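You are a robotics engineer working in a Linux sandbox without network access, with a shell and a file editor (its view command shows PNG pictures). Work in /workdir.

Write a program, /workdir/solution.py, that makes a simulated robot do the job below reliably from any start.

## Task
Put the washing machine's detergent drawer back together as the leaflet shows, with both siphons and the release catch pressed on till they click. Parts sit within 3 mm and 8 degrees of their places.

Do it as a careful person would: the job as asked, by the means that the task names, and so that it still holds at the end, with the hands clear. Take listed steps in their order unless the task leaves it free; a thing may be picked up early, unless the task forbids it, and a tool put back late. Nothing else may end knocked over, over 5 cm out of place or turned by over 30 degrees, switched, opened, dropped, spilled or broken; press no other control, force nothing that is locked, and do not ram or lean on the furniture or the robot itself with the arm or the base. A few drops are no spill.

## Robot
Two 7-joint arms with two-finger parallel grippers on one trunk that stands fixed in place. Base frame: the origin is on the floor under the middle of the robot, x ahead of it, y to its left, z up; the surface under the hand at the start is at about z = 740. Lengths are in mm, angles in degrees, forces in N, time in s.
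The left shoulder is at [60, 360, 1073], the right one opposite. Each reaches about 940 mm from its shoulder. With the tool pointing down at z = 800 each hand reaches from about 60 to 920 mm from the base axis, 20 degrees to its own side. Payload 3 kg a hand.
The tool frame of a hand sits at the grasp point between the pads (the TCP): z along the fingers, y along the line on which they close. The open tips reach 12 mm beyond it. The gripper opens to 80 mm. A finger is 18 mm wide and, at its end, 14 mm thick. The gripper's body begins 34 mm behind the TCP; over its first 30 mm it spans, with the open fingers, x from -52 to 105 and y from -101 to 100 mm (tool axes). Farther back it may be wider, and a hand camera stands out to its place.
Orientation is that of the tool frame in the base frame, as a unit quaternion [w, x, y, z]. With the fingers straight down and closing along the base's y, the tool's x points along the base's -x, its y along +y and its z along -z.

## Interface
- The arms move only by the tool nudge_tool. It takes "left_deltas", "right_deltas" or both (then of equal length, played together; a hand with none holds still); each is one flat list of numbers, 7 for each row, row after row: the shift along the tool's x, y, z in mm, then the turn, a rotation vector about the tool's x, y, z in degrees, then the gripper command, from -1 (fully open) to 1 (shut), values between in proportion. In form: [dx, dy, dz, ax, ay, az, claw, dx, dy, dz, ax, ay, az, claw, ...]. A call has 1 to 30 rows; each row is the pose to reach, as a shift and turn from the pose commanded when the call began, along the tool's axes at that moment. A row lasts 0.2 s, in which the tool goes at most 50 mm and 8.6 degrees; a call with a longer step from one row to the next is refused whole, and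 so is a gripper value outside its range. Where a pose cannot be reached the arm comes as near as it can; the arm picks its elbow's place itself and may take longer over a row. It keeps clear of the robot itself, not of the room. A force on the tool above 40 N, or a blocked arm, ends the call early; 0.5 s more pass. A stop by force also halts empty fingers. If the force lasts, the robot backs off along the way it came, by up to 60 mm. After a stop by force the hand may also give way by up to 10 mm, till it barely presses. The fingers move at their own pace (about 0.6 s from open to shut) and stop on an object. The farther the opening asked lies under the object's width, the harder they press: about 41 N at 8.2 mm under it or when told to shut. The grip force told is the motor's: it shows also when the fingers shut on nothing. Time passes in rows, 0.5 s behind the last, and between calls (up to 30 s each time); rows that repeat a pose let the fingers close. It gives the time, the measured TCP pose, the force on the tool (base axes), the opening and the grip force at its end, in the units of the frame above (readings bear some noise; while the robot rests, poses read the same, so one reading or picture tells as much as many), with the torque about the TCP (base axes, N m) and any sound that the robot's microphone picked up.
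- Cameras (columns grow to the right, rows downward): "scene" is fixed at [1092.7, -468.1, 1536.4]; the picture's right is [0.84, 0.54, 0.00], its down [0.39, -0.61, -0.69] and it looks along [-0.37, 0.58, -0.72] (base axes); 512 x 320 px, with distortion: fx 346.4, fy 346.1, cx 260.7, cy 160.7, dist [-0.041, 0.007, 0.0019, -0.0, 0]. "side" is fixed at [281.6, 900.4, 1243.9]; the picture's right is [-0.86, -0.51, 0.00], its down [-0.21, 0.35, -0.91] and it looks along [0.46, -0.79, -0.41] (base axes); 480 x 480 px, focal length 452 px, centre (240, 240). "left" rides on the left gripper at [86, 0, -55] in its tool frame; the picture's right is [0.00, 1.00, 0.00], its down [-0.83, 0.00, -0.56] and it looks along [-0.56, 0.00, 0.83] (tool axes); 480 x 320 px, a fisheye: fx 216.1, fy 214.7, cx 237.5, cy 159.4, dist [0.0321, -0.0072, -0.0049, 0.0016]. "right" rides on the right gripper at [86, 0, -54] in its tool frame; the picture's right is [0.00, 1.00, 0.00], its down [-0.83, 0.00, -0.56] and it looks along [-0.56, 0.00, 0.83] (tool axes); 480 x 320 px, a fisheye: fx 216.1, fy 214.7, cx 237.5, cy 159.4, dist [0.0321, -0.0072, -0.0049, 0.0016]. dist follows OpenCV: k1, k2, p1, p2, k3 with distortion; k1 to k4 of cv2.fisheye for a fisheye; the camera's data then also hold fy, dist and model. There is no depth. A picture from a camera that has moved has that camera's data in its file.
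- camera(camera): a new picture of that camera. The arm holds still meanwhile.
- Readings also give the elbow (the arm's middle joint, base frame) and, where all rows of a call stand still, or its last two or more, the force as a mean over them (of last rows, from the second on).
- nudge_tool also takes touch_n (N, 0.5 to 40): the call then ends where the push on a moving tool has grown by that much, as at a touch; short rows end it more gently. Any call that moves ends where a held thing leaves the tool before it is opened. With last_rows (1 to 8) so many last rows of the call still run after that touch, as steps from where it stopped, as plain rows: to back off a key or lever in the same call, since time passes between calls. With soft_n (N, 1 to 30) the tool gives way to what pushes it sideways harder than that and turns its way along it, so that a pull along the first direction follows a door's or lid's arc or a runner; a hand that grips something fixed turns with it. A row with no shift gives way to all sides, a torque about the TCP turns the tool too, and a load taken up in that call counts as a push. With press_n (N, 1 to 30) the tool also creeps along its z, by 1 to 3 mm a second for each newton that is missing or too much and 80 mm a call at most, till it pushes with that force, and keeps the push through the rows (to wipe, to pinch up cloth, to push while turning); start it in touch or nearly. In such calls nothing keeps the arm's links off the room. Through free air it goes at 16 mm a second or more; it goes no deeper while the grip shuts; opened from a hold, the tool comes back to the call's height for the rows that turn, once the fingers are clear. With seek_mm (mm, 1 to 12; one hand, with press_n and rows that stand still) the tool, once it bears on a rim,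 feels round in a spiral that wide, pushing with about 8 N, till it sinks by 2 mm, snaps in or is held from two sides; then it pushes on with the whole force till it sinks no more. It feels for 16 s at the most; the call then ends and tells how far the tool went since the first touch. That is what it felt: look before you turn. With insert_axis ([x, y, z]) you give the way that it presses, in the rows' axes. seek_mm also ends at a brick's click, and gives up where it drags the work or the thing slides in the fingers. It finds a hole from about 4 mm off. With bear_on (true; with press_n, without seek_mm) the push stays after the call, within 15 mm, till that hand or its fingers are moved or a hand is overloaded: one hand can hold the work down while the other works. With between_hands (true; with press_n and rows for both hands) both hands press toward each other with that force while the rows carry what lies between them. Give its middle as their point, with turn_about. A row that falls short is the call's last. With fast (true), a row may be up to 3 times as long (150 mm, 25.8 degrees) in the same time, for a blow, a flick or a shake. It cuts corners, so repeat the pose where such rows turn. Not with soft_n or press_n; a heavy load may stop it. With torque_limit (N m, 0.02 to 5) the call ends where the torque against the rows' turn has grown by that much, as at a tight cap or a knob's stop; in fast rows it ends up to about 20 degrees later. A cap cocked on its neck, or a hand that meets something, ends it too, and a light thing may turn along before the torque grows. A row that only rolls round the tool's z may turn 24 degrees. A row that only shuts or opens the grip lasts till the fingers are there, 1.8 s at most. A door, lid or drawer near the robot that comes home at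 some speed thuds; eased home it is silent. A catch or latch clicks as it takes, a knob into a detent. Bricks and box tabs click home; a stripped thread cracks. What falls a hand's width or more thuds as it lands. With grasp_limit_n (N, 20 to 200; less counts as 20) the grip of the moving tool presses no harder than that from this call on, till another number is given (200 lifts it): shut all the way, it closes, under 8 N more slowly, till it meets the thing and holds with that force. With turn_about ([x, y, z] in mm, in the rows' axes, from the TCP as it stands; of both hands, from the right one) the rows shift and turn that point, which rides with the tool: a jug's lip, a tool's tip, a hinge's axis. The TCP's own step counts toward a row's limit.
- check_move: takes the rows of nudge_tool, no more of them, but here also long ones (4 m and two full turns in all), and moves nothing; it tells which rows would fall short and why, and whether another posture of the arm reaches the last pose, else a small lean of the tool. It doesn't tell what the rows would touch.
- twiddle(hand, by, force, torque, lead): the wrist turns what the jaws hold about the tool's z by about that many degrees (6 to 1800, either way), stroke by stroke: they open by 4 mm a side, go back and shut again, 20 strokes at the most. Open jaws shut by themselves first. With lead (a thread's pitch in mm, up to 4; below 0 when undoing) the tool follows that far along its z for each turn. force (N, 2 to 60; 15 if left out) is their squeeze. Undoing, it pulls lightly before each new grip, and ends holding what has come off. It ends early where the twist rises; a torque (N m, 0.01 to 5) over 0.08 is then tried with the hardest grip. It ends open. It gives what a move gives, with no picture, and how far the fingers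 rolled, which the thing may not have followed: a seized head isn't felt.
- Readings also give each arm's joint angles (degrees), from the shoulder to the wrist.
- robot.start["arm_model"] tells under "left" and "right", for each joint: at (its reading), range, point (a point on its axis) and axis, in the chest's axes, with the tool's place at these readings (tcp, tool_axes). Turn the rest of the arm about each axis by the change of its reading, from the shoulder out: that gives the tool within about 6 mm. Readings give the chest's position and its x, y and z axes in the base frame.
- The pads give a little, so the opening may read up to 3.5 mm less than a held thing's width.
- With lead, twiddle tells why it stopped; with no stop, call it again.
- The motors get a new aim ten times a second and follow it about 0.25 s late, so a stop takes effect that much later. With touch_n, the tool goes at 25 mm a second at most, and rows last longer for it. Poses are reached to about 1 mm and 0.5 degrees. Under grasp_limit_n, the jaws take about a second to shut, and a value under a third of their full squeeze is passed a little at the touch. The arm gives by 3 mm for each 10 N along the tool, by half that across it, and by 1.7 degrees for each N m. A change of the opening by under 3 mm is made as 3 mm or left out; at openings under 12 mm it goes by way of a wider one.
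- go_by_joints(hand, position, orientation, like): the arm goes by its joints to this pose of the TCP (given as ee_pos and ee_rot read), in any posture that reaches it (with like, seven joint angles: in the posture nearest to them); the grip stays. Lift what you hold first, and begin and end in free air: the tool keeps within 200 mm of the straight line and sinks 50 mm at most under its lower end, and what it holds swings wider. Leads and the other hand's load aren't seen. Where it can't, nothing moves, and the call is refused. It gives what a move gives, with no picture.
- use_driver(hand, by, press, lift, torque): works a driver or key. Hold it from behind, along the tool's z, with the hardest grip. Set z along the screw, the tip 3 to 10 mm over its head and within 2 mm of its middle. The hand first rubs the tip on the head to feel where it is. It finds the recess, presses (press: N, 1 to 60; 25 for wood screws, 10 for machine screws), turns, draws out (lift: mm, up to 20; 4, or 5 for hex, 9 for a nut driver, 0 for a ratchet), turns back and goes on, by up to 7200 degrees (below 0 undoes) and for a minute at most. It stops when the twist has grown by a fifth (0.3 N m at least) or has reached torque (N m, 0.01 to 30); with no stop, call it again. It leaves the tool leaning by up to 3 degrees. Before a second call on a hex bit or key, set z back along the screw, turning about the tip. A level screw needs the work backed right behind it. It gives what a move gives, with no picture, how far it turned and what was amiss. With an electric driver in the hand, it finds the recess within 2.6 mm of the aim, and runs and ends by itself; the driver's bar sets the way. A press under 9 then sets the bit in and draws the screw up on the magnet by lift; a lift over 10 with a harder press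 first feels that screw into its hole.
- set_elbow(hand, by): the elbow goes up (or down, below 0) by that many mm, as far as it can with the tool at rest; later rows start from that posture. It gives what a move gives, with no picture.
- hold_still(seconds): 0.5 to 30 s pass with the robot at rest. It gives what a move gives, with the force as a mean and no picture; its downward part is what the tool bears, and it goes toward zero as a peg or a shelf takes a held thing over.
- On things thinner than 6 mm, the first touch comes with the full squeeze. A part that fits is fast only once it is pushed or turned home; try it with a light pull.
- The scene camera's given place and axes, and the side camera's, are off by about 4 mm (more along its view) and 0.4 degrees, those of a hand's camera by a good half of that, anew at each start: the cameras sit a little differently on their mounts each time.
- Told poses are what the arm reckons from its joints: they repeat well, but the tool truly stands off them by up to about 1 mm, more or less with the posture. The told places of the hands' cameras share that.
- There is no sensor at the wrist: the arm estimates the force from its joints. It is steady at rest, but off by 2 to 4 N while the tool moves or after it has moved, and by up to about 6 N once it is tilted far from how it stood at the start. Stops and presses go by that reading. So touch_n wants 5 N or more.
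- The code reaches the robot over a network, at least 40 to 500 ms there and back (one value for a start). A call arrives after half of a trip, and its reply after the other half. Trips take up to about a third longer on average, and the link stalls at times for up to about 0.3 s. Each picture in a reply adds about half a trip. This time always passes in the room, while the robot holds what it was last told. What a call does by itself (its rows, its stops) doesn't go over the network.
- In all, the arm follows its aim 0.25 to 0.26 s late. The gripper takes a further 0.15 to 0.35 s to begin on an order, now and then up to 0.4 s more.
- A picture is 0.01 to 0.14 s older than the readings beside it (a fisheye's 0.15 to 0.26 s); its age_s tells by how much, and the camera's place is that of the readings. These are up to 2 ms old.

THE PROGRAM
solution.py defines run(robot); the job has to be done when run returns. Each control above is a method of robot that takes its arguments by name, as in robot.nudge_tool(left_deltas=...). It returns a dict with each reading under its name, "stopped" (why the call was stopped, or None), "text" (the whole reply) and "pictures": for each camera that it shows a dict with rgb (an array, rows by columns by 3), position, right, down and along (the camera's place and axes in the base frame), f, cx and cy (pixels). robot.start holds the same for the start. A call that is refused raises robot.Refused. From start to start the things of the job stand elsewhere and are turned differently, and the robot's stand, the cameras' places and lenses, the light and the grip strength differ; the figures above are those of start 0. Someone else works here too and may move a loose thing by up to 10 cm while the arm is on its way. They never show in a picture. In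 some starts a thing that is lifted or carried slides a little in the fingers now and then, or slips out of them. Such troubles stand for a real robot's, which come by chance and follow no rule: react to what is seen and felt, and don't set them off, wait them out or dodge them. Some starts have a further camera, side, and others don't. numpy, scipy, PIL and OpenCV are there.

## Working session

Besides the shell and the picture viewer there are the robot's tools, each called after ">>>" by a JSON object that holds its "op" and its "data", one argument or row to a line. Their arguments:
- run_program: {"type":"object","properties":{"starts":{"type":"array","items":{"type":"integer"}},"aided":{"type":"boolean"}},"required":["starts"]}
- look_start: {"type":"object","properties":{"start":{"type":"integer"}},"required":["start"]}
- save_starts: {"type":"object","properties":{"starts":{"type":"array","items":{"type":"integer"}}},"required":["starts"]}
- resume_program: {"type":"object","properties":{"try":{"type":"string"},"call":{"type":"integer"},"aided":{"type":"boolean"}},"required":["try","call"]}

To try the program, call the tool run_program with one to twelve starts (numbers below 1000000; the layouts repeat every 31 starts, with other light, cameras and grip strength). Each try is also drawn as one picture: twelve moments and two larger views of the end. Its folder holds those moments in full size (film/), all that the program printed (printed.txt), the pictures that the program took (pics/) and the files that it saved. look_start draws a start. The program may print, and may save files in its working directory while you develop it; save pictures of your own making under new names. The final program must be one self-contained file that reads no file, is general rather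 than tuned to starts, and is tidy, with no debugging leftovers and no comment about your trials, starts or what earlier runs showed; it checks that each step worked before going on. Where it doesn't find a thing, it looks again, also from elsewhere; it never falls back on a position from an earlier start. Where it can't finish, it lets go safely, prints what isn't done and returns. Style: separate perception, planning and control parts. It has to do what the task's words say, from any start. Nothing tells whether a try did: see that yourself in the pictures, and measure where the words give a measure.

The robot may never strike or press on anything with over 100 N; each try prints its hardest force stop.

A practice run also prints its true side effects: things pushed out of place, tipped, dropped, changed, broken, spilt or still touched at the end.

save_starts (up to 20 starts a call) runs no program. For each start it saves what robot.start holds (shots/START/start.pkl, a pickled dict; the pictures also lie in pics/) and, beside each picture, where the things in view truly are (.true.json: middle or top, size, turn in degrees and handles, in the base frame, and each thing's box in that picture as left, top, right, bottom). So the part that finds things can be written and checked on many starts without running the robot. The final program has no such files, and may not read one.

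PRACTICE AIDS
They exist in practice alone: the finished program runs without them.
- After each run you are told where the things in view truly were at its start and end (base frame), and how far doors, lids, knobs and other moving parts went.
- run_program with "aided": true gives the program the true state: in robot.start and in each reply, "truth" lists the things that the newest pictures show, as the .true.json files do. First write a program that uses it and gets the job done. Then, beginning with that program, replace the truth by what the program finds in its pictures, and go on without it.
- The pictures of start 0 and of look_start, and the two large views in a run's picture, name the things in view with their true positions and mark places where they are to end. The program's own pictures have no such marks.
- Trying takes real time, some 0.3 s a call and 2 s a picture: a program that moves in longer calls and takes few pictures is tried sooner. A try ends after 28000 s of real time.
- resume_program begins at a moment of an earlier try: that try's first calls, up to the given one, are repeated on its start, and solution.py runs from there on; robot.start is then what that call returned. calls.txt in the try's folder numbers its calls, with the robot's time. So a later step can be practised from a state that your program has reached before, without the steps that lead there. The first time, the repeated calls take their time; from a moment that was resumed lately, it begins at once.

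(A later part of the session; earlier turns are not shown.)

```bash
cd /workdir && cat dev/dbg.py dev/hooks.py dev/drop.py dev/lib.py dev/pl.py; df -h /workdir | tail -1; du -sh runs
```

```text
# ---- development aids ----
import pickle as _pk, time as _tm
_LOG=open('log.txt','w'); _N=[0]; _T0=_tm.time()
def log(*a):
    print(*a,file=_LOG,flush=True)
class _Spy:
    def __init__(s,r): s.r=r; s.start=r.start; s.Refused=r.Refused; s.n=0; s.last=r.start; s.truth={}; s.see(r.start)
    def see(s,rep):
        for t in rep.get('truth',[]): s.truth[t['name']]=t
    def __getattr__(s,name):
        def f(**k):
            try: rep=getattr(s.r,name)(**k)
            except s.Refused as e: log('!! REFUSED',name,e); raise
            s.n+=1; s.see(rep)
            if name=='camera':
                d=dict(s.last); d.update(rep); d.pop('arm_model',None); d['cam']=k['camera']; d['call']=s.n
                _pk.dump(d,open(f'snap_{_N[0]:03d}_.pkl','wb')); log(f'  [{s.n}] snap {_N[0]} {k["camera"]}'); _N[0]+=1
            elif name=='check_move': log(f'  [{s.n}] check',rep['text'][:160])
            else:
                s.last=rep; h=k.get('hand') or ('left' if 'left_deltas' in k else 'right' if 'right_deltas' in k else getattr(s,'h','left')); s.h=h
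                extra=[l for l in rep['text'].split('\n') if not l.startswith(('t:','left_','right_','chest','left joints','right joints'))]
                log(f'  [{s.n}] t={rep["t"]} {name[:5]} {h[0]} n={len(k.get(h+"_deltas",[]))//7}',{a:np.round(b).tolist() if a=='like' else b for a,b in k.items() if 'deltas' not in a and a not in('hand','position','orientation')} or '',rep[h+'_ee_pos'],'F',rep[h+'_contact_force'],'o',rep[h+'_opening'],'q',[round(x) for x in rep[h+'_joint angles']],*extra)
            return rep
        return f
np.set_printoptions(suppress=True,precision=2,linewidth=170)
def tpose(t):
    n=t['name']; P=shift(t['centre'][0],t['centre'][1],t['foot_top_z'][0])@turn(Z,t['yaw'])
    if 'shell' in n: return SHELL,P@shift(6,0,0),np.eye(4)
    if 'cover' in n: return COVER,P,np.eye(4)
    if 'siphon' in n: return SIPHON,P,shift(14.5,0,9.5)@turn(Y,-90)
    if 'panel' in n: return PANEL,P@shift(1.5,0,0),np.eye(4)
    return {'release catch':CATCH,'liquid gate':PLATE,'fluff sieve':PLATE,'tab basket':BASKET,'slotted block':BLOCK}[n],P,np.eye(4)
NAMES={'shell':'detergent drawer shell','blue siphon':'blue siphon','green siphon':'green siphon','cover':'siphon cover','release catch':'release catch','sieve':'fluff sieve','gate':'liquid gate','basket':'tab basket','front panel':'front panel','block':'slotted block'}
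def _fmt(x):
    if isinstance(x,Guess): return f'<{x.evidence:.0f} c{x.contrast:.2f} e{x.edges:.2f}>'
    if isinstance(x,Thing): return x.name
    if isinstance(x,Way): return f'Way({x.cost:.1f} {_fmt(x.pose)} {x.home} {_fmt(x.taker)})'
    if isinstance(x,Hold): return f'Hold({x.hand} {x.thing.name} w{x.width})'
    if isinstance(x,np.ndarray) and x.shape==(4,4): return f'[{x[0,3]:.1f} {x[1,3]:.1f} {x[2,3]:.1f} y{heading(x[:3,0]):.1f} t{np.degrees(np.arccos(np.clip(x[2,2],-1,1))):.1f}]'
    if isinstance(x,(list,tuple)): return '('+' '.join(_fmt(y) for y in x)+')'
    if isinstance(x,View): return f'v{getattr(x,"n","")}'
    if isinstance(x,(float,np.floating)): return f'{x:.2f}'
    if callable(x): return 'f'
    return str(x)
def _err(th):
    T=_ROBOT.truth.get(NAMES.get(th.name))
    if T is None or th.pose is None: return ''
    return f' err {th.middle-T["centre"]} tilt {T["tilt"]}'
_C=[0]
def _state(job): return dict(poses={t.name:t.pose for t in [*job.scene.things,job.scene.leaflet]},facing={t.name:t.facing for t in job.scene.things},seated={t.name:s for t,s in job.scene.seated.items()},low=job.scene.low,high=job.scene.high,mounts={h:dict(c.mount.__dict__) for h,c in job.rig.cameras.items()},tints={h:c.table_tints for h,c in job.rig.cameras.items()},hold=job.hold and (job.hold.hand,job.hold.thing.name,job.hold.grasp,job.hold.width),asked=job.rig.asked)
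def _wrap(cls,name,before=False):
    f=getattr(cls,name)
    def g(self,*a,**k):
        if before: log(f'== {name}',_fmt(a))
        t=_tm.process_time(); LAST.clear()
        if cls is Scene and name!='chart':
            def enc(x): return ('T',x.name) if isinstance(x,Thing) else ('H',x.hand,x.thing.name,x.grasp,x.width) if isinstance(x,Hold) else ('V',x.n,[(gripper,l[1]) and l[1] for l in x.limbs]) if isinstance(x,View) else ('L',[enc(y) for y in x]) if isinstance(x,list) else ('X',x)
            _pk.dump(dict(name=name,args=[enc(x) for x in a],state=_state(_JOB)),open(f'call_{_N[0]-1:03d}_{name}_{_C[0]:03d}.pkl','wb')); _C[0]+=1
        try: r=f(self,*a,**k)
        except Setback as e:
            if name=='advance': log('!! SETBACK',e)
            raise
        th=next((x.thing if isinstance(x,Hold) else x for x in a if isinstance(x,(Thing,Hold))),None)
        if not before or name=='push_home': log(f'-- {name}',_fmt(a[:3]) if cls is not Scene else _fmt([x for x in a if not isinstance(x,np.ndarray)]),'->',_fmt(r),_fmt(LAST) if LAST else '',(_fmt(th.pose)+_err(th)) if th and cls is Scene else '',f'{_tm.process_time()-t:.1f}s')
        return r
    setattr(cls,name,g)
for n in ('locate','track','gauge','misfit'): _wrap(Scene,n)
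for n in ('choose_grasp','choose_way','blocker'): _wrap(Planner,n)
for n in ('advance','pick','put_down','insert','find','inspect','push_home','line_up','hand_over'): _wrap(Job,n,True)
_look=Rig.look
def _look2(self,h):
    v=_look(self,h); v.n=_N[0]-1; return v
Rig.look=_look2
_run=run
def run(robot):
    global _ROBOT,_JOB
    _ROBOT=_Spy(robot); job=_JOB=Job(_ROBOT)
    _adv=job.advance
    def adv(th):
        _pk.dump(_state(job),open(f'state_{_ROBOT.n:04d}.pkl','wb'))
        if not hasattr(job,'told'): job.told=1; log('mounts',[c.mount.base[:3,3] for c in job.rig.cameras.values()],[c.mount.delta for c in job.rig.cameras.values()],'room',job.scene.low,job.scene.high,_fmt(job.scene.leaflet.pose),*[t.name+_err(t)+'\n' for t in job.scene.things])
        _adv(th)
    job.advance=adv
    try: job.run()
    finally: log('cpu',_tm.process_time(),'wall',_tm.time()-_T0)

# ---- drops for testing the recovery ----
_reach=Job.reach; _DROPPED=set(); _RNG=None
def _reach2(self,hand,goal):
    global _RNG
    rig,hold=self.rig,self.hold
    if _RNG is None: _RNG=np.random.default_rng(int(abs(rig.robot.start['pictures']['left']['rgb'].astype(int).sum()))+SEED)
    if hold and hold.hand==hand and hold.thing.name not in _DROPPED and hold.thing.name in DROP:
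        _DROPPED.add(hold.thing.name)
        r=next(self.planner.routes(hand,goal,hold),None)
        if r:
            path=r[0]; u=_RNG.random(); k=0 if u<0.4 else int(len(path)*(u-0.4)/0.6*(1 if u>0.8 else 0.5))
            if k==0: self.move(hand,[[raised(rig.tool(hand),_RNG.uniform(50,100))]],160)
            else: self.move(hand,[path[:1],path[1:k+1]],160)
            log('## DROP',hold.thing.name,_fmt(hold.thing.pose))
            rig.asked[hand]=hold.width+6
            rig.follow(hand,[[shift(*_RNG.normal(0,25,2),10)@rig.aims[hand]]],50)
            rig.grip(hand,hold.width+30); rig.grip(hand,0); self.check_hold()
    return _reach(self,hand,goal)
Job.reach=_reach2
_persist=Job.persist
def _persist2(self,thing,done):
    if not _persist(self,thing,done) and thing is not self.scene.shell:
        log('## GAVE UP',thing.name); print('GAVE UP',thing.name)
        if self.hold: self.release()
        self.scene.parts.remove(thing); self.scene.parts.insert(0,self.scene.shell); self.scene.parts=[p for p in self.scene.parts if p is not self.scene.shell]; self.last_seen.pop(thing,0)
    return True
Job.persist=_persist2; Job.ATTEMPTS=9
import glob,pickle,sys,os
os.environ.setdefault('OPENBLAS_NUM_THREADS','1')
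sys.path+=['/workdir','/workdir/dev']
_src=''.join(open(f).read() for f in sorted(glob.glob('/workdir/src/[0-9]*.py')))
open('/workdir/tmp/all.py','w').write(_src)
exec(compile(_src,'/workdir/tmp/all.py','exec'))
from sheet import sheet
def toolpose(d,h):
    q=d[h+'_ee_rot']; return frame(Rotation.from_quat([q[1],q[2],q[3],q[0]]).as_matrix(),d[h+'_ee_pos'])
CAM=frame(np.array([[0,1,0],[-0.8267,0,-0.5625],[-0.5625,0,0.8267]]).T,(86,0,-54.5))
def newmounts(): return {'left':Camera(frame(CAM[:3,:3],(84.96,-1.74,-55.76))),'right':Camera(frame(CAM[:3,:3],(85.43,-0.25,-53.68)))}
def load(run,tag='',mounts=None):
    mounts=mounts or newmounts(); V=[]
    for f in sorted(glob.glob(f'/workdir/runs/{run}*/snap_*{tag}*.pkl')):
        d=pickle.load(open(f,'rb')); h=d['cam']
        v=View(d['pictures'][h],mounts[h],[(gripper(d[k+'_opening']),toolpose(d,k)) for k in('left','right')]); v.data=d; v.hand=h; V.append(v)
    return V
def virt(v,t,half,n,items=(),others=(),gamma=0.8,up=Z):
    t=np.asarray(t,float); c=v.pose[:3,3]; a=unit(t-c); ex=unit(np.cross(a,up)); ey=np.cross(a,ex)
    hw,hh=half if isinstance(half,tuple) else (half,half); res=2*hw/n
    u,w=np.meshgrid(np.arange(-hw,hw,res),np.arange(-hh,hh,res))
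    px=v.project(t+u[...,None]*ex+w[...,None]*ey)[0].astype(np.float32)
    im=cv2.remap(v.rgb[...,::-1].copy(),px,None,cv2.INTER_CUBIC); im=(255*(im/255.)**gamma).astype(np.uint8)
    for k,(shape,pose) in enumerate(items):
        p=apply(pose,shape.outline(apply(inverse(pose),c))[0]); p=p[v.sees(p,[*others,*(x for j,x in enumerate(items) if j!=k)])]
        q=(p-c)/((p-c)@a)[:,None]*np.linalg.norm(t-c)
        for x,y in zip((q@ex+hw)/res,(q@ey+hh)/res): cv2.circle(im,(int(round(x*4)),int(round(y*4))),4,[(0,0,255),(255,0,255),(0,255,0)][k%3],-1,cv2.LINE_AA,2)
    return im
def save(name,ims,cols,labels=None): cv2.imwrite(f'/workdir/tmp/{name}.png',sheet(ims,cols,labels if labels is not None else list(range(len(ims)))))
def dims(bodyviews,span=2,others=()):
    """linear solve for face offsets; bodyviews: list of (Unknown, views)"""
    sh=bodyviews[0][0].shape; nb=len(sh.boxes); n=6*nb+7*len(sh.cylinders)
    A=np.eye(n)/3**2; b=np.zeros(n)
    for body,views in bodyviews:
      for v in views:
        t=edge_terms(body,v,others,span)
        if t is None: continue
        off,cl,jb,_,idx,_=t; E=sh.edges[idx]; m=jb[:,:3]@body.tail[:3,:3]; J=np.zeros((len(off),n))
        for i,e in enumerate(E):
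            o=int(e[13])
            if o<0: continue
            if o<nb:
                for nn in (e[6:9],e[9:12]):
                    ax=int(np.abs(nn).argmax()); J[i,6*o+2*ax+(nn[ax]>0)]=m[i,ax]
            else:
                k=6*nb+7*(o-nb); J[i,k:k+2]=m[i,:2]
                if not e[6:9].any(): J[i,k+2]=np.linalg.norm(m[i])
                else:
                    J[i,k+3+(e[8]>0)]=m[i,2]; c=sh.cylinders[o-nb]; rad=unit(np.r_[e[:2]-c[:2],0])
                    J[i,k+2 if rad@e[9:12]>0 else k+5+(e[8]>0)]=m[i]@rad
        w=cl/(1+(off/(0.5*span))**2)**2; A+=(J.T*w)@J; b+=(J.T*w)@off
    x=np.linalg.solve(A,b); s=np.sqrt(np.diag(np.linalg.inv(A)))
    f=lambda v,k: f'{v+x[k]:7.1f}'+(' ' if s[k]<.3 else '~' if s[k]<1 else '?')
    for o,bx in enumerate(sh.boxes): print('box',o,*[f(bx[k],6*o+k) for k in range(6)],'  d',np.round(x[6*o:6*o+6],1))
    for o,c in enumerate(sh.cylinders): print('cyl',o,*[f(c[k],6*nb+7*o+k) for k in range(7)])
np.set_printoptions(suppress=True,precision=2,linewidth=170)
_d=open('/workdir/dev/dbg.py').read(); exec(_d[_d.index('def tpose'):])
from truth import truth
def startviews(i):
    d=pickle.load(open(f'/workdir/shots/{i}/start.pkl','rb')); m=newmounts(); V=[]
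    for h in ('left','right'):
        v=View(d['pictures'][h],m[h],[(gripper(d[k+'_opening']),toolpose(d,k)) for k in('left','right')]); v.data=d; v.hand=h; V.append(v)
    return V
class FakeRobot:
    def __init__(s,i): s.start=pickle.load(open(f'/workdir/shots/{i%31}/start.pkl','rb'))
def snap(run,n,cams):
    d=pickle.load(open(glob.glob(f'/workdir/runs/{run}/snap_{n:03d}_*.pkl')[0],'rb')); h=d['cam']
    v=View(d['pictures'][h],cams[h],[(gripper(d[k+'_opening']),toolpose(d,k)) for k in('left','right')]); v.data=d; v.hand=h; v.n=n; return v
def state(run,n):
    """scene and cameras as they were at the last advance before snap n"""
    call=pickle.load(open(glob.glob(f'/workdir/runs/{run}/snap_{n:03d}_*.pkl')[0],'rb'))['call']
    fs=sorted(glob.glob(f'/workdir/runs/{run}/state_*.pkl')); f=[x for x in fs if int(x[-8:-4])<call][-1]
    return unstate(pickle.load(open(f,'rb')))
def unstate(s):
    sc=_SC; cams=newmounts()
    for t in [*sc.things,sc.leaflet]: t.pose=s['poses'][t.name]
    for t in sc.things: t.facing=s['facing'][t.name]
    sc.by={t.name:t for t in sc.things}; sc.seated={sc.by[k]:v for k,v in s['seated'].items()}; sc.low,sc.high=s['low'],s['high']
    for h in cams: cams[h].mount.__dict__.update(s['mounts'][h]); cams[h].told=cams[h].mount.tail; cams[h].table_tints=list(s['tints'][h])
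    sc.hold=s['hold']
    return sc,cams
_SC=Scene()
def recall(f):
    '''scene, method name and arguments of a recorded perception call'''
    c=pickle.load(open(f,'rb')); sc,cams=unstate(c['state']); run=f.split('/')[-2]; links=[l[2] for l in _ARM.links]
    def dec(x):
        if x[0]=='T': return sc.by[x[1]]
        if x[0]=='H': return Hold(x[1],sc.by[x[2]],x[3],x[4])
        if x[0]=='L': return [dec(y) for y in x[1]]
        if x[0]=='V':
            v=snap(run,x[1],cams); d=v.data; v.limbs=list(zip([gripper(d[v.hand+'_opening']),gripper(d[opposite(v.hand)+'_opening']),*links],x[2])); v.truth={t['name']:t for t in d.get('truth',[])}; return v
        return x[1]
    return sc,c['name'],[dec(x) for x in c['args']]
def calls(run,name='',n=None): return sorted(glob.glob(f'/workdir/runs/{run}/call_{"*" if n is None else "%03d"%n}_{name}*.pkl'))
_ARM=Rig(FakeRobot(0)).arms['left']
NAMES={'shell':'detergent drawer shell','blue siphon':'blue siphon','green siphon':'green siphon','cover':'siphon cover','release catch':'release catch','sieve':'fluff sieve','gate':'liquid gate','basket':'tab basket','front panel':'front panel','block':'slotted block'}
def over(v,items,others=(),k=2):
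    im=cv2.resize(v.rgb[...,::-1],None,fx=k,fy=k,interpolation=cv2.INTER_CUBIC)
    for j,(shape,pose) in enumerate(items):
        p=apply(pose,shape.outline(apply(inverse(pose),v.eye))[0]); p=p[v.sees(p,others)]
        for x,y in (v.project(p)[0]+.5)*k-.5: cv2.circle(im,(int(round(x*4)),int(round(y*4))),4,[(0,0,255),(0,255,0),(255,0,255)][j%3],-1,cv2.LINE_AA,2)
    return im
def charted(r):
    c=pickle.load(open('/workdir/tmp/charts.pkl','rb'))[r]; V=load(r)[:len(c['own'])]; sc=Scene()
    for v,o,m in zip(V,c['own'],c['mount']): v.own.delta=o; v.mount.delta=m
    for t in [*sc.things,sc.leaflet]: t.pose=c['poses'][t.name]
    sc.by={t.name:t for t in sc.things}; sc.low,sc.high=c['low'],c['high']
    return sc,V
RUNS=[f'011_start{i}' for i in range(31,42)]+['009_start19','009_start27','012_start34','012_start36','012_start51']
exec(open('/workdir/dev/lib.py').read())
import time
def planner(run,k=-1):
    f=sorted(glob.glob(f'/workdir/runs/{run}/state_*.pkl'))[k]; sc,cams=unstate(pickle.load(open(f,'rb')))
    rig=Rig(FakeRobot(int(run.split('start')[1]))); rig.reading=dict(rig.reading); pl=Planner(rig,sc)
    for h in HANDS: place(rig,h,Planner.PARKING[h],80)
    return pl
def place(rig,h,P,o=None):
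    q=rig.arms[h].solve(P[None])[0][0]; x,y,z,w=Rotation.from_matrix(P[:3,:3]).as_quat()
    rig.reading.update({h+'_ee_pos':P[:3,3].copy(),h+'_ee_rot':[w,x,y,z],h+'_joint angles':q})
    if o is not None: rig.reading[h+'_opening']=o
    return q
def plan_view(sc,extra=(),k=0.55):
    im=np.full((int(850*k),int(1400*k),3),255,np.uint8)
    px=lambda p: np.round(np.c_[(700-p[:,1])*k,(1150-p[:,0])*k]).astype(np.int32)
    cv2.rectangle(im,tuple(px(np.array([sc.low]))[0]),tuple(px(np.array([sc.high]))[0]),(200,220,240),-1)
    col={'pale':(120,120,120),'blue':(255,0,0),'green':(0,160,0),'sky':(255,200,100),'warm':(0,120,255),'purple':(160,0,160),'yellow':(0,200,220),'wood':(60,100,140),None:(0,0,0)}
    for s,p,t in [*sc.solids(),*extra]:
        for h in s.hulls: cv2.polylines(im,[cv2.convexHull(px(apply(p,h)))],True,col.get(t,(0,0,255)),1)
    for x in range(400,1101,100): cv2.putText(im,str(x),(0,int((1150-x)*k)),0,.35,(0,0,0))
    return im
def why(pl,th,pose):
    g=th.grasps; ob=pl.obstacles(th); tools=(pose@np.array(th.twins)[:,None]@g.tools).reshape(-1,4,4); w=np.tile(g.widths,th.fold)
    a=np.isfinite(slant(tools,w)); b=a.copy(); b[a]=(hand_blocks(tools[a],w[a]).gaps(ob)-HAND_GAPS).min(1)>0
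    out=f'{len(tools)} slant {a.sum()} free {b.sum()}'
    for h in HANDS:
        if b.any():
            q,r=pl.rig.arms[h].solve(tools[b]); c=pl.strain(h,tools[b],w[b],ob); out+=f' | {h} ik {r.sum()} ok {np.isfinite(c).sum()} min {c.min():.1f}'
    return out
if __name__=='__main__':
    ims=[]
    for r in sys.argv[1:]:
        pl=planner(r); sc=pl.scene; th=next(p for p in sc.parts if p not in sc.seated)
        print(r,th.name,th.middle,'leaflet',sc.leaflet.pose[:2,3],'\n  here',why(pl,th,th.pose),'\n  seat',why(pl,th,sc.shell.pose@th.seat)); ims.append(plan_view(sc))
    save('a',ims,min(2,len(ims)),sys.argv[1:])
/dev/vda        252G  3.4G   78G   5% /
1.8G	runs
```

```bash
cd /workdir && grep -n "SETBACK\|GAVE\|DROP\|stopped\|REFUSED" runs/016_start74/log.txt | cut -c1-220 | head -30; echo; grep -n "SETBACK\|GAVE\|DROP\|stopped\|REFUSED" runs/016_start78/log.txt | cut -c1-220 | head -20; echo;  grep -n "SETBACK\|GAVE\|DROP\|stopped\|REFUSED" runs/016_start83/log.txt | cut -c1-220 | head -30; echo;  grep -n "SETBACK\|GAVE\|DROP\|stopped\|REFUSED" runs/016_start85/log.txt | cut -c1-220 | head -50
```

```text
113:## DROP blue siphon [583.7 438.0 834.7 y168.3 t90.1]
117:!! SETBACK the blue siphon slipped out of the fingers
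209:!! SETBACK there is no clear way for the right hand
213:!! SETBACK there is no clear way for the right hand
217:!! SETBACK there is no clear way for the right hand
221:!! SETBACK there is no clear way for the right hand
225:!! SETBACK there is no clear way for the right hand
229:!! SETBACK there is no clear way for the right hand
230:## GAVE UP blue siphon
259:## DROP green siphon [742.2 66.2 848.6 y-148.3 t90.1]
263:!! SETBACK the green siphon slipped out of the fingers
406:  [257] t=510.8 nudge l n=10  [665.8, 358.9, 857.5] F [1.2, -1.8, -0.2] o 0.0 q [-1, 27, 1, 115, -1, 37, -80] stopped in row 6 (left hand): the held thing left the tool; the commanded pose is now the measured one
407:!! SETBACK the cover slipped out of the fingers
482:## DROP release catch [786.5 33.3 845.0 y127.5 t2.3]
486:!! SETBACK the release catch slipped out of the fingers
511:!! REFUSED go_by_joints it found no way there; nothing moved
556:  [362] t=687.7 nudge r n=2  [429.7, 49.4, 796.0] F [-1.3, -1.3, 7.2] o 25.4 q [45, 28, 2, 126, -1, 26, 40] stops so far: 1, the hardest at 41 N stopped in row 2 (right hand): the force on the tool passed its limit a
634:## DROP sieve [693.7 -100.0 848.6 y-44.3 t0.3]
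638:!! SETBACK the sieve slipped out of the fingers
785:## DROP gate [720.8 -103.3 827.0 y119.8 t0.1]
789:!! SETBACK the gate slipped out of the fingers
863:## DROP basket [860.7 -168.0 835.6 y114.3 t0.2]
867:!! SETBACK the basket slipped out of the fingers
938:## DROP front panel [763.2 541.2 828.3 y-2.2 t0.1]
942:!! SETBACK the front panel slipped out of the fingers

90:## DROP blue siphon [665.7 387.6 903.1 y-171.5 t87.6]
94:!! SETBACK the blue siphon slipped out of the fingers
238:## DROP green siphon [564.7 -170.4 829.5 y146.5 t89.9]
242:!! SETBACK the green siphon slipped out of the fingers
369:## DROP cover [794.6 279.0 839.8 y-136.4 t0.2]
373:!! SETBACK the cover slipped out of the fingers
433:!! SETBACK there is no clear way for the left hand
437:!! SETBACK there is no clear way for the left hand
441:!! SETBACK there is no clear way for the left hand
445:!! SETBACK there is no clear way for the left hand
449:!! SETBACK there is no clear way for the left hand
453:!! SETBACK there is no clear way for the left hand
457:!! SETBACK there is no clear way for the left hand
461:!! SETBACK there is no clear way for the left hand
465:!! SETBACK there is no clear way for the left hand
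466:## GAVE UP release catch
470:!! SETBACK there is no clear way for the left hand
474:!! SETBACK there is no clear way for the left hand
478:!! SETBACK there is no clear way for the left hand
482:!! SETBACK there is no clear way for the left hand

88:## DROP blue siphon [750.3 122.6 833.3 y-176.9 t90.1]
92:!! SETBACK the blue siphon slipped out of the fingers
251:## DROP green siphon [696.4 -370.3 812.4 y92.2 t90.0]
255:!! SETBACK the green siphon slipped out of the fingers
399:## DROP cover [821.7 273.4 805.5 y-92.5 t0.6]
403:!! SETBACK the cover slipped out of the fingers
467:!! SETBACK the release catch is not where it was
496:## DROP release catch [647.2 -329.9 808.9 y-135.2 t64.7]
500:!! SETBACK the release catch slipped out of the fingers
609:## DROP sieve [837.6 -243.4 839.7 y-95.4 t0.0]
613:!! SETBACK the sieve slipped out of the fingers
628:!! SETBACK no hand can take the sieve to its place
633:!! SETBACK no hand can take the sieve to its place
638:!! SETBACK no hand can take the sieve to its place
643:!! SETBACK no hand can take the sieve to its place
648:!! SETBACK no hand can take the sieve to its place
653:!! SETBACK no hand can take the sieve to its place
658:!! SETBACK no hand can take the sieve to its place
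663:!! SETBACK no hand can take the sieve to its place
664:## GAVE UP sieve
679:## DROP gate [803.1 -134.2 846.8 y57.0 t5.4]
683:!! SETBACK the gate slipped out of the fingers
743:!! SETBACK the left camera finds no viewpoint
747:!! SETBACK the left camera finds no viewpoint
751:!! SETBACK the left camera finds no viewpoint
755:!! SETBACK the left camera finds no viewpoint
759:!! SETBACK the left camera finds no viewpoint
763:!! SETBACK the left camera finds no viewpoint
767:!! SETBACK the left camera finds no viewpoint
768:## GAVE UP gate

118:## DROP blue siphon [588.0 253.1 773.8 y-102.5 t90.1]
122:!! SETBACK the blue siphon slipped out of the fingers
249:## DROP green siphon [723.8 38.9 850.7 y146.9 t90.8]
253:!! SETBACK the green siphon slipped out of the fingers
397:## DROP cover [753.2 137.8 841.1 y78.8 t0.4]
401:!! SETBACK the cover slipped out of the fingers
474:## DROP release catch [618.6 -381.0 867.4 y23.7 t4.6]
478:!! SETBACK the release catch slipped out of the fingers
495:!! SETBACK the release catch is not where it was
514:!! SETBACK the release catch is not where it was
533:!! SETBACK the release catch is not where it was
552:!! SETBACK the release catch is not where it was
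571:!! SETBACK the release catch is not where it was
590:!! SETBACK the release catch is not where it was
609:!! SETBACK the release catch is not where it was
647:## GAVE UP release catch
665:## DROP sieve [474.3 -81.7 847.9 y-160.9 t0.3]
669:!! SETBACK the sieve slipped out of the fingers
732:!! SETBACK the sieve is not to be seen
782:!! SETBACK the sieve is not to be seen
832:!! SETBACK the sieve is not to be seen
882:!! SETBACK the sieve is not to be seen
932:!! SETBACK the sieve is not to be seen
982:!! SETBACK the sieve is not to be seen
1032:!! SETBACK the sieve is not to be seen
1082:!! SETBACK the sieve is not to be seen
1083:## GAVE UP sieve
1102:## DROP gate [784.2 -196.5 809.5 y-91.1 t0.2]
1106:!! SETBACK the gate slipped out of the fingers
1159:  [828] t=1570.6 nudge r n=10  [500.8, 46.3, 827.9] F [-1.6, -1.4, 3.2] o 11.5 q [37, 30, 5, 117, -6, 33, -66] stops so far: 1, the hardest at 45 N stopped in row 8 (right hand): the force on the tool passed its lim
1204:  [859] t=1641.4 nudge r n=9  [505.5, 54.4, 811.5] F [0.1, 0.7, -0.7] o 4.1 q [42, 34, 2, 111, -15, 39, -55] stops so far: 2, the hardest at 45 N stopped in row 9 (right hand): the force on the tool passed its limit
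1205:!! SETBACK the gate slipped out of the fingers
1267:!! SETBACK the gate is not to be seen
1317:!! SETBACK the gate is not to be seen
1367:!! SETBACK the gate is not to be seen
1417:!! SETBACK the gate is not to be seen
1467:!! SETBACK the gate is not to be seen
1517:!! SETBACK the gate is not to be seen
1518:## GAVE UP gate
1536:## DROP basket [577.8 -190.9 840.3 y-171.5 t0.0]
1540:!! SETBACK the basket slipped out of the fingers
1615:## DROP front panel [704.0 352.1 838.9 y-16.0 t9.0]
1619:!! SETBACK the front panel slipped out of the fingers
```

```bash
cd /workdir && sed -n 195,213p runs/016_start74/log.txt | cut -c1-260; echo; sed -n 420,437p runs/016_start78/log.txt | cut -c1-260; echo; sed -n 730,747p runs/016_start83/log.txt | cut -c1-260; echo; sed -n 548,560p runs/016_start74/log.txt | cut -c1-330
```

```text
  [128] t=263.3 nudge l n=1  [400.1, 430.2, 1039.7] F [3.2, -1.9, -0.3] o 79.7 q [-10, -34, -1, 156, -1, 58, -11]
  [129] t=264.7 nudge r n=1  [400.0, -429.8, 1039.7] F [0.9, 0.9, 0.7] o 47.0 q [-11, -34, -1, 156, -1, 58, -11]
  [130] t=268.0 go_by r n=0 {'like': [56.0, 56.0, 1.0, 66.0, -1.0, 58.0, 27.0]} [480.4, 280.4, 834.7] F [-0.4, -1.5, 0.7] o 47.0 q [55, 57, 3, 66, -3, 58, 28]
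  [131] t=269.4 nudge r n=4  [480.4, 279.5, 810.4] F [1.8, -1.1, 1.1] o 47.0 q [55, 59, 3, 65, -3, 56, 28]
  [132] snap 28 right
-- track (blue siphon v28) -> True (<414 c0.74 e0.68> <420 c0.75 e0.68> (bore -1 0.74 128.06 0.01)) [481.6 279.5 739.7 y-150.0 t0.0] err [ 1.6  -0.46  0.2 ] tilt 0 0.1s
  [133] t=271.0 nudge r n=4  [481.4, 279.3, 799.8] F [0.7, 0.8, 1.6] o 47.0 q [54, 60, 3, 64, -3, 55, 28]
  [134] t=273.6 nudge r n=10 {'touch_n': 12} [481.3, 279.3, 764.4] F [0.9, 1.5, 2.1] o 47.0 q [55, 64, 3, 62, -3, 53, 28]
  [135] snap 29 right
-- track (blue siphon v29) -> True (<448 c0.65 e0.65> <440 c0.64 e0.65> (bore -1 0.51 99.45 0.07)) [481.8 280.0 738.7 y-150.0 t0.0] err [ 1.74 -0.02 -0.79] tilt 0 0.1s
  [136] t=274.9 nudge r n=2  [481.4, 280.2, 763.7] F [1.4, 0.9, 3.4] o 47.0 q [55, 65, 3, 62, -4, 53, 28]
  [137] t=276.5 nudge r n=3  [481.3, 280.3, 763.9] F [1.3, 1.0, 3.9] o 17.8 q [55, 65, 3, 62, -4, 53, 28]
-- choose_way (Hold(right blue siphon w19)) -> Way(0.8 [592.9 70.9 744.2 y-81.4 t0.2] True None)   0.0s
== insert ([592.9 70.9 744.2 y-81.4 t0.2])
!! SETBACK there is no clear way for the right hand
== advance (blue siphon)
-- choose_way (Hold(right blue siphon w19)) -> Way(7.6 [540.0 -160.0 740.0 y-30.0 t0.0] False None)   1.7s
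== put_down ([540.0 -160.0 740.0 y-30.0 t0.0])
!! SETBACK there is no clear way for the right hand

== push_home ([-28.5 0.0 33.8 y0.0 t0.0])
  [290] t=518.2 nudge l n=1  [525.6, 106.1, 796.1] F [-2.0, 0.3, 3.3] o 30.2 q [27, 26, 1, 130, -1, 24, -78]
  [291] t=519.3 nudge l n=2  [526.0, 105.8, 796.1] F [-3.7, 1.3, 10.7] o 30.2 q [27, 26, 2, 130, -1, 24, -78]
  [292] t=520.3 nudge l n=1  [526.0, 105.8, 796.0] F [-2.4, 0.7, 5.1] o 30.2 q [27, 26, 2, 130, -1, 24, -78]
-- push_home ([-28.5 0.0 33.8 y0.0 t0.0]) -> True (0.46)  0.0s
  [293] t=521.9 nudge l n=3  [526.0, 105.8, 796.0] F [-1.3, 0.1, 0.8] o 40.0 q [27, 26, 2, 130, -1, 24, -78]
  [294] t=523.6 nudge l n=5  [525.6, 106.9, 840.7] F [-1.2, 0.5, 0.3] o 40.0 q [26, 20, 2, 131, -1, 29, -78]
  [295] snap 61 left
  [296] snap 62 right
-- misfit (cover (v61 v62)) -> (0.57 0.43) ((0.59 0.35 0.20) ((0.59 563 [ 0.2 -0.4  0.2 -0.4  0.  -0. ] [0.1 0.1 0.2 0.3 0.1 0.1]) (0.62 1259 [-0.4 -0.1  0.1  0.2 -0.  -0.1] [0.1 0.1 0.1 0.1 0.1 0. ]))) [568.5 92.1 774.2 y162.8 t0.3] err [-0.48  0.12  0.23] ti
== advance (release catch)
== pick (release catch)
-- choose_grasp (release catch) -> (Hold(right release catch w38) [852.9 -14.0 739.9 y88.1 t0.1] [0.0 0.0 0.0 y-12.0 t0.0])   4.6s
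!! SETBACK there is no clear way for the left hand
== advance (release catch)
== pick (release catch)
-- choose_grasp (release catch) -> (Hold(right release catch w38) [852.9 -14.0 739.9 y88.1 t0.1] [0.0 0.0 0.0 y-12.0 t0.0])   4.8s
!! SETBACK there is no clear way for the left hand

  [462] snap 99 right
-- track (gate v99) -> True (<1252 c0.77 e0.55> <1257 c0.77 e0.55>) [701.1 -390.7 741.6 y-89.9 t84.8] err [ 1.09  0.87 -0.75] tilt 85 0.1s
  [463] t=861.8 nudge r n=4  [701.4, -448.7, 792.8] F [-0.3, -0.7, 0.9] o 60.3 q [-25, 44, 14, 98, 19, 46, -118]
  [464] t=864.3 nudge r n=9 {'touch_n': 12} [701.3, -448.4, 758.5] F [-0.4, -1.4, 1.4] o 60.3 q [-25, 48, 14, 97, 19, 44, -119]
  [465] snap 100 right
-- track (gate v100) -> True (<11 c0.42 e0.30> <71 c0.54 e0.42>) [700.0 -388.5 741.2 y-89.0 t84.8] err [ 0.33  3.09 -1.21] tilt 85 0.1s
  [466] t=866.0 nudge r n=2  [700.5, -446.7, 757.6] F [-0.3, -1.3, 1.6] o 60.3 q [-25, 48, 15, 97, 19, 44, -120]
  [467] t=867.8 nudge r n=3  [700.3, -446.8, 757.4] F [-0.6, -1.0, 1.4] o 29.2 q [-25, 49, 15, 96, 19, 44, -120]
-- choose_way (Hold(right gate w32)) -> Way(10.2 [559.5 -51.9 742.8 y-82.3 t0.1] True None)   1.1s
== insert ([559.5 -51.9 742.8 y-82.3 t0.1])
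  [468] t=871.5 nudge r n=9  [700.1, -446.8, 957.7] F [0.2, -0.7, -0.2] o 29.2 q [-28, 28, 16, 98, 19, 62, -113]
  [469] t=874.9 go_by r n=0 {'like': [50.0, 38.0, -4.0, 87.0, -41.0, 98.0, -41.0]} [558.0, -41.6, 957.4] F [0.5, 0.3, 2.0] o 29.2 q [49, 38, -2, 87, -42, 99, -40]
  [470] t=876.8 nudge r n=6  [558.2, -40.6, 856.5] F [-0.4, 1.5, 2.1] o 29.2 q [49, 48, -3, 86, -40, 92, -35]
!! SETBACK the left camera finds no viewpoint
== advance (gate)
-- choose_way (Hold(right gate w32)) -> Way(10.2 [559.5 -51.9 742.8 y-82.3 t0.1] True None)   1.0s
== insert ([559.5 -51.9 742.8 y-82.3 t0.1])
!! SETBACK the left camera finds no viewpoint

== push_home ([94.0 0.0 28.0 y180.0 t0.0])
  [355] t=680.7 nudge r n=2  [428.2, 47.3, 797.4] F [-0.2, -0.5, 8.4] o 25.4 q [45, 28, 3, 126, -1, 28, 40]
  [356] t=681.7 nudge r n=2  [428.2, 47.6, 796.0] F [-1.3, -0.4, 11.4] o 25.4 q [45, 28, 3, 126, -1, 27, 39]
  [357] t=682.7 nudge r n=2  [428.5, 47.5, 795.5] F [-2.4, -2.0, 14.6] o 25.4 q [45, 28, 3, 126, -1, 27, 39]
  [358] t=683.7 nudge r n=2  [428.5, 47.5, 795.2] F [-1.5, -3.8, 20.1] o 25.4 q [45, 28, 3, 126, -1, 27, 39]
  [359] t=684.7 nudge r n=2  [428.7, 47.7, 794.7] F [-3.8, -5.4, 25.3] o 25.4 q [45, 28, 2, 126, -1, 27, 40]
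  [360] t=685.6 nudge r n=2  [428.9, 47.9, 794.7] F [-4.9, -6.6, 30.2] o 25.4 q [45, 28, 2, 126, -1, 27, 40]
  [361] t=686.6 nudge r n=2  [429.2, 48.8, 794.5] F [-6.3, -6.7, 36.2] o 25.4 q [45, 28, 2, 126, -1, 26, 40]
  [362] t=687.7 nudge r n=2  [429.7, 49.4, 796.0] F [-1.3, -1.3, 7.2] o 25.4 q [45, 28, 2, 126, -1, 26, 40] stops so far: 1, the hardest at 41 N stopped in row 2 (right hand): the force on the tool passed its limit at 41 N (the readings are from after the stop); the commanded pose is now the measured one
-- push_home ([94.0 0.0 28.0 y180.0 t0.0]) -> False (0.69)  0.0s
  [363] t=689.7 nudge r n=3  [429.9, 49.4, 796.0] F [-0.9, 0.4, 0.9] o 35.3 q [45, 28, 2, 126, -1, 27, 40] stops so far: 1, the hardest at 41 N
  [364] t=691.3 nudge r n=5  [430.2, 49.3, 839.1] F [1.4, -0.8, -1.0] o 35.3 q [45, 22, 3, 126, -1, 32, 40] stops so far: 1, the hardest at 41 N
  [365] snap 75 right
```

```bash
cd /workdir && sed -n 505,548p runs/016_start74/log.txt | cut -c1-300; sed -n 560,580p runs/016_start74/log.txt | cut -c1-300
```

```text
  [324] snap 69 left
-- track (release catch v69) -> True (<843 c0.68 e0.46> <858 c0.68 e0.45>) [719.2 148.0 763.3 y96.5 t179.9] err [1.2  0.03 1.29] tilt 180 0.1s
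  [325] t=623.2 nudge l n=3  [719.2, 148.0, 754.6] F [2.0, -1.0, 0.5] o 37.1 q [18, 51, -1, 90, 1, 39, 24]
-- choose_way (Hold(left release catch w38)) -> Way(26.4 [560.0 17.1 956.2 y-3.3 t110.0] False Hold(right release catch w26))   2.8s
== hand_over ([560.0 17.1 956.2 y-3.3 t110.0] Hold(right release catch w26))
  [326] t=627.7 nudge l n=5  [718.9, 148.4, 830.0] F [2.5, -0.1, -0.5] o 37.1 q [18, 42, -1, 93, 1, 45, 24]
!! REFUSED go_by_joints it found no way there; nothing moved
  [327] t=629.2 nudge l n=4  [719.3, 147.7, 854.3] F [1.0, -0.4, -1.1] o 37.1 q [19, 40, -1, 93, 1, 47, 24]
  [328] t=634.6 go_by l n=0 {'like': [17.0, 19.0, 5.0, 124.0, 94.0, 60.0, -149.0]} [559.8, 9.0, 953.6] F [1.5, -0.6, -3.4] o 37.1 q [16, 19, 6, 124, 94, 59, -150]
  [329] t=635.4 nudge l n=1  [559.8, 8.8, 953.5] F [1.7, 0.4, -3.6] o 37.1 q [16, 19, 6, 124, 94, 59, -150]
  [330] snap 70 left
-- gauge (Hold(left release catch w38) (v70)) -> True ((0.26 0.50) ((0.51 133 [ 0.7  0.1  0.3  0.1  6.8 -0. ] [1.5 0.1 0.8 0.4 0.9 0.4]))) [559.9 16.9 953.7 y-3.2 t116.7] err [ 0.12  1.06 -0.24] tilt 109 0.3s
  [331] t=637.4 nudge r n=1  [399.8, -430.2, 1040.3] F [-0.4, 0.0, 1.1] o 37.4 q [-11, -34, 0, 156, 0, 58, -12]
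  [332] t=640.6 go_by r n=0 {'like': [-5.0, 40.0, 14.0, 120.0, 100.0, 105.0, -79.0]} [562.0, -70.0, 960.0] F [-1.4, -0.8, -0.7] o 37.4 q [-6, 40, 15, 120, 100, 105, -79]
  [333] t=642.0 nudge r n=4  [561.7, -69.9, 909.7] F [-1.3, -0.5, -2.4] o 37.4 q [-5, 48, 14, 115, 98, 105, -82]
  [334] t=643.8 nudge r n=6  [561.0, -30.4, 930.3] F [-2.6, -1.2, -0.7] o 37.4 q [-3, 45, 17, 116, 102, 102, -81]
  [335] t=646.0 nudge r n=8 {'touch_n': 12} [560.8, -8.3, 941.5] F [-2.7, -1.2, -3.7] o 37.4 q [-2, 44, 18, 116, 104, 100, -81]
  [336] t=647.5 nudge r n=3  [561.0, -8.1, 941.3] F [-2.6, -1.8, -0.8] o 25.4 q [-2, 45, 18, 116, 104, 100, -81]
  [337] t=648.9 nudge l n=3  [560.2, 8.8, 953.1] F [0.1, -2.0, 1.0] o 47.0 q [16, 19, 6, 124, 94, 60, -149]
  [338] t=652.7 nudge l n=16  [560.3, 140.6, 1001.7] F [1.0, -3.2, -2.7] o 47.0 q [7, 9, -1, 130, 81, 71, -146]
== advance (release catch)
-- choose_way (Hold(right release catch w26)) -> Way(0.5 [427.1 47.4 767.6 y8.5 t0.1] True None)   0.0s
== insert ([427.1 47.4 767.6 y8.5 t0.1])
  [339] t=654.1 nudge l n=1  [560.3, 140.5, 1001.4] F [2.4, -3.0, -3.1] o 79.9 q [7, 9, -1, 131, 81, 71, -146]
  [340] t=658.0 go_by l n=0 {'like': [-11.0, -34.0, -1.0, 156.0, -0.0, 58.0, -11.0]} [400.2, 430.5, 1040.4] F [3.1, -0.5, 0.2] o 79.9 q [-11, -34, -1, 156, 0, 58, -11]
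  [341] t=658.8 nudge l n=1  [400.4, 430.4, 1040.3] F [3.1, -0.4, 0.1] o 79.9 q [-11, -34, -1, 156, 0, 58, -11]
  [342] t=660.3 nudge r n=4  [560.7, -8.1, 985.8] F [-0.8, -1.1, -2.0] o 25.4 q [-3, 38, 20, 119, 106, 99, -78]
  [343] t=664.9 go_by r n=0 {'like': [45.0, 6.0, 3.0, 124.0, -0.0, 50.0, 40.0]} [427.5, 47.4, 985.2] F [1.9, -0.6, -2.0] o 25.4 q [44, 6, 4, 125, -1, 49, 40]
  [344] t=666.9 nudge r n=7  [427.3, 47.3, 825.2] F [-1.0, -0.2, 1.0] o 25.4 q [46, 24, 2, 127, -2, 29, 41]
  [345] t=668.0 nudge l n=1  [399.8, 429.9, 1039.8] F [-0.2, -0.7, 0.2] o 79.9 q [-11, -34, -1, 156, 0, 58, -11]
  [346] t=671.3 go_by l n=0 {'like': [21.0, -9.0, -1.0, 157.0, 52.0, 34.0, -115.0]} [429.6, 193.4, 916.6] F [1.3, -1.8, -1.3] o 79.9 q [21, -9, -1, 156, 52, 34, -114]
  [347] t=672.1 nudge l n=1  [429.8, 193.3, 917.4] F [2.5, -0.3, 0.3] o 79.9 q [21, -9, -1, 157, 52, 33, -115]
== line_up ([94.0 0.0 28.0 y180.0 t0.0] 18)
  [348] snap 71 right
  [349] snap 72 left
-- gauge (Hold(right release catch w26) (v71 v72)) -> True ((0.46 0.46) ((0.44 169 [-0.7  0.1 -0.1  0.  -0.9 -0. ] [0.4 0.2 0.3 0.5 0.7 0.5]) (0.64 966 [ 1.4 -0.5 -0.3 -0.2 -0.1 -0. ] [0.1 0.2 0.2 0.1 0.1 0.1]) [-0.6  0.7  1.4 -0.   0.   0. ])) [428.1 47.2 797.7 y8.3 t0.8] err [ 1.96  0.24 -1.28] ti
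  [350] t=675.4 nudge r n=10  [427.2, 47.3, 813.7] F [-0.9, 0.9, 0.2] o 25.4 q [46, 26, 2, 126, -2, 29, 40]
== line_up ([94.0 0.0 28.0 y180.0 t0.0] 14.50)
  [351] snap 73 right
  [352] snap 74 left
-- gauge (Hold(right release catch w26) (v73 v74)) -> True ((0.45 0.45) ((0.44 158 [ 0.1 -0.   0.   0.1 -0.5 -0.1] [0.4 0.2 0.4 0.5 0.6 0.5]) (0.64 910 [-0.2  0.1 -0.3 -0.1 -0.1 -0. ] [0.1 0.2 0.2 0.1 0.1 0.1]) [-0.7  0.8  1.3 -0.   0.   0. ])) [427.8 47.2 786.0 y8.4 t0.9] err [ 1.62  0.26 -1.01] ti
  [353] t=677.9 nudge r n=5  [428.0, 47.2, 810.0] F [0.0, 0.6, 1.0] o 25.4 q [45, 26, 3, 126, -1, 29, 40]
  [354] t=679.7 nudge r n=6  [427.8, 47.3, 801.4] F [-0.1, 1.7, 2.4] o 25.4 q [45, 27, 3, 126, -1, 28, 40]
== push_home ([94.0 0.0 28.0 y180.0 t0.0])
  [365] snap 75 right
  [366] snap 76 left
-- misfit (release catch (v75 v76)) -> (0.55 2.08) ((0.57 0.47 0.32 0.23 0.16) ((0.57 250 [ 0.7  0.1  0.  -0.5 -0.6  2. ] [0.2 0.1 0.3 0.7 0.7 0.5]) (0.66 1034 [ 1.4  0.8 -0.6 -0.2 -0.2  0.1] [0.1 0.1 0.2 0.1 0.1 0.1]))) [430.2 47.6 767.5 y10.4 t1.0] err [ 1.06 -0.28 -2.47] tilt 0 0.3s
== advance (release catch)
== pick (release catch)
-- choose_grasp (release catch) -> (Hold(right release catch w26) [430.2 47.6 767.5 y10.4 t1.0] [0.0 0.0 0.0 y0.0 t0.0])   0.8s
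  [367] t=693.4 nudge l n=1  [429.8, 193.4, 917.5] F [2.1, 0.0, -0.8] o 79.9 q [21, -9, -1, 157, 52, 33, -115] stops so far: 1, the hardest at 41 N
  [368] t=696.6 go_by l n=0 {'like': [-11.0, -34.0, -1.0, 156.0, -0.0, 58.0, -11.0]} [399.7, 430.5, 1040.1] F [2.9, -0.5, -1.5] o 79.9 q [-11, -34, -1, 156, -1, 58, -12] stops so far: 1, the hardest at 41 N
  [369] t=697.4 nudge l n=1  [399.8, 430.5, 1040.0] F [3.5, -1.2, -2.2] o 79.9 q [-11, -34, -1, 156, 0, 58, -11] stops so far: 1, the hardest at 41 N
  [370] t=698.6 nudge r n=3  [429.5, 47.3, 839.4] F [1.3, -0.7, 1.1] o 54.4 q [46, 22, 2, 127, -3, 31, 40] stops so far: 1, the hardest at 41 N
  [371] snap 77 right
-- track (release catch v77) -> True (<1124 c0.97 e0.64> <1124 c0.97 e0.64>) [430.6 47.7 767.5 y11.0 t1.0] err [ 1.48 -0.15 -2.47] tilt 0 0.1s
  [372] t=700.3 nudge r n=4  [430.8, 48.1, 829.4] F [1.3, -1.0, 1.2] o 54.4 q [46, 24, 2, 127, -4, 30, 40] stops so far: 1, the hardest at 41 N
  [373] t=702.7 nudge r n=9 {'touch_n': 12} [430.3, 47.8, 794.4] F [-1.1, -0.1, 1.7] o 54.4 q [46, 28, 2, 126, -4, 26, 40] stops so far: 1, the hardest at 41 N
  [374] snap 78 right
-- track (release catch v78) -> True (<1330 c0.96 e0.63> <1337 c0.96 e0.63>) [431.4 47.9 767.8 y11.2 t1.0] err [ 2.3   0.02 -2.15] tilt 0 0.1s
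  [375] t=703.9 nudge r n=2  [430.6, 47.6, 794.7] F [-0.8, 0.5, 1.3] o 54.4 q [46, 28, 2, 126, -4, 26, 40] stops so far: 1, the hardest at 41 N
  [376] t=704.9 nudge r n=2  [431.4, 48.8, 795.9] F [-1.0, 0.3, 1.0] o 54.4 q [46, 28, 2, 126, -4, 26, 40] stops so far: 1, the hardest at 41 N
  [377] t=706.5 nudge r n=3  [431.4, 48.9, 796.1] F [-0.2, 0.5, 1.9] o 25.0 q [46, 28, 2, 126, -4, 26, 40] stops so far: 1, the hardest at 41 N
-- choose_way (Hold(right release catch w26)) -> Way(0.4 [429.6 47.7 767.2 y8.5 t0.2] True None)   0.0s
== insert ([429.6 47.7 767.2 y8.5 t0.2])
```

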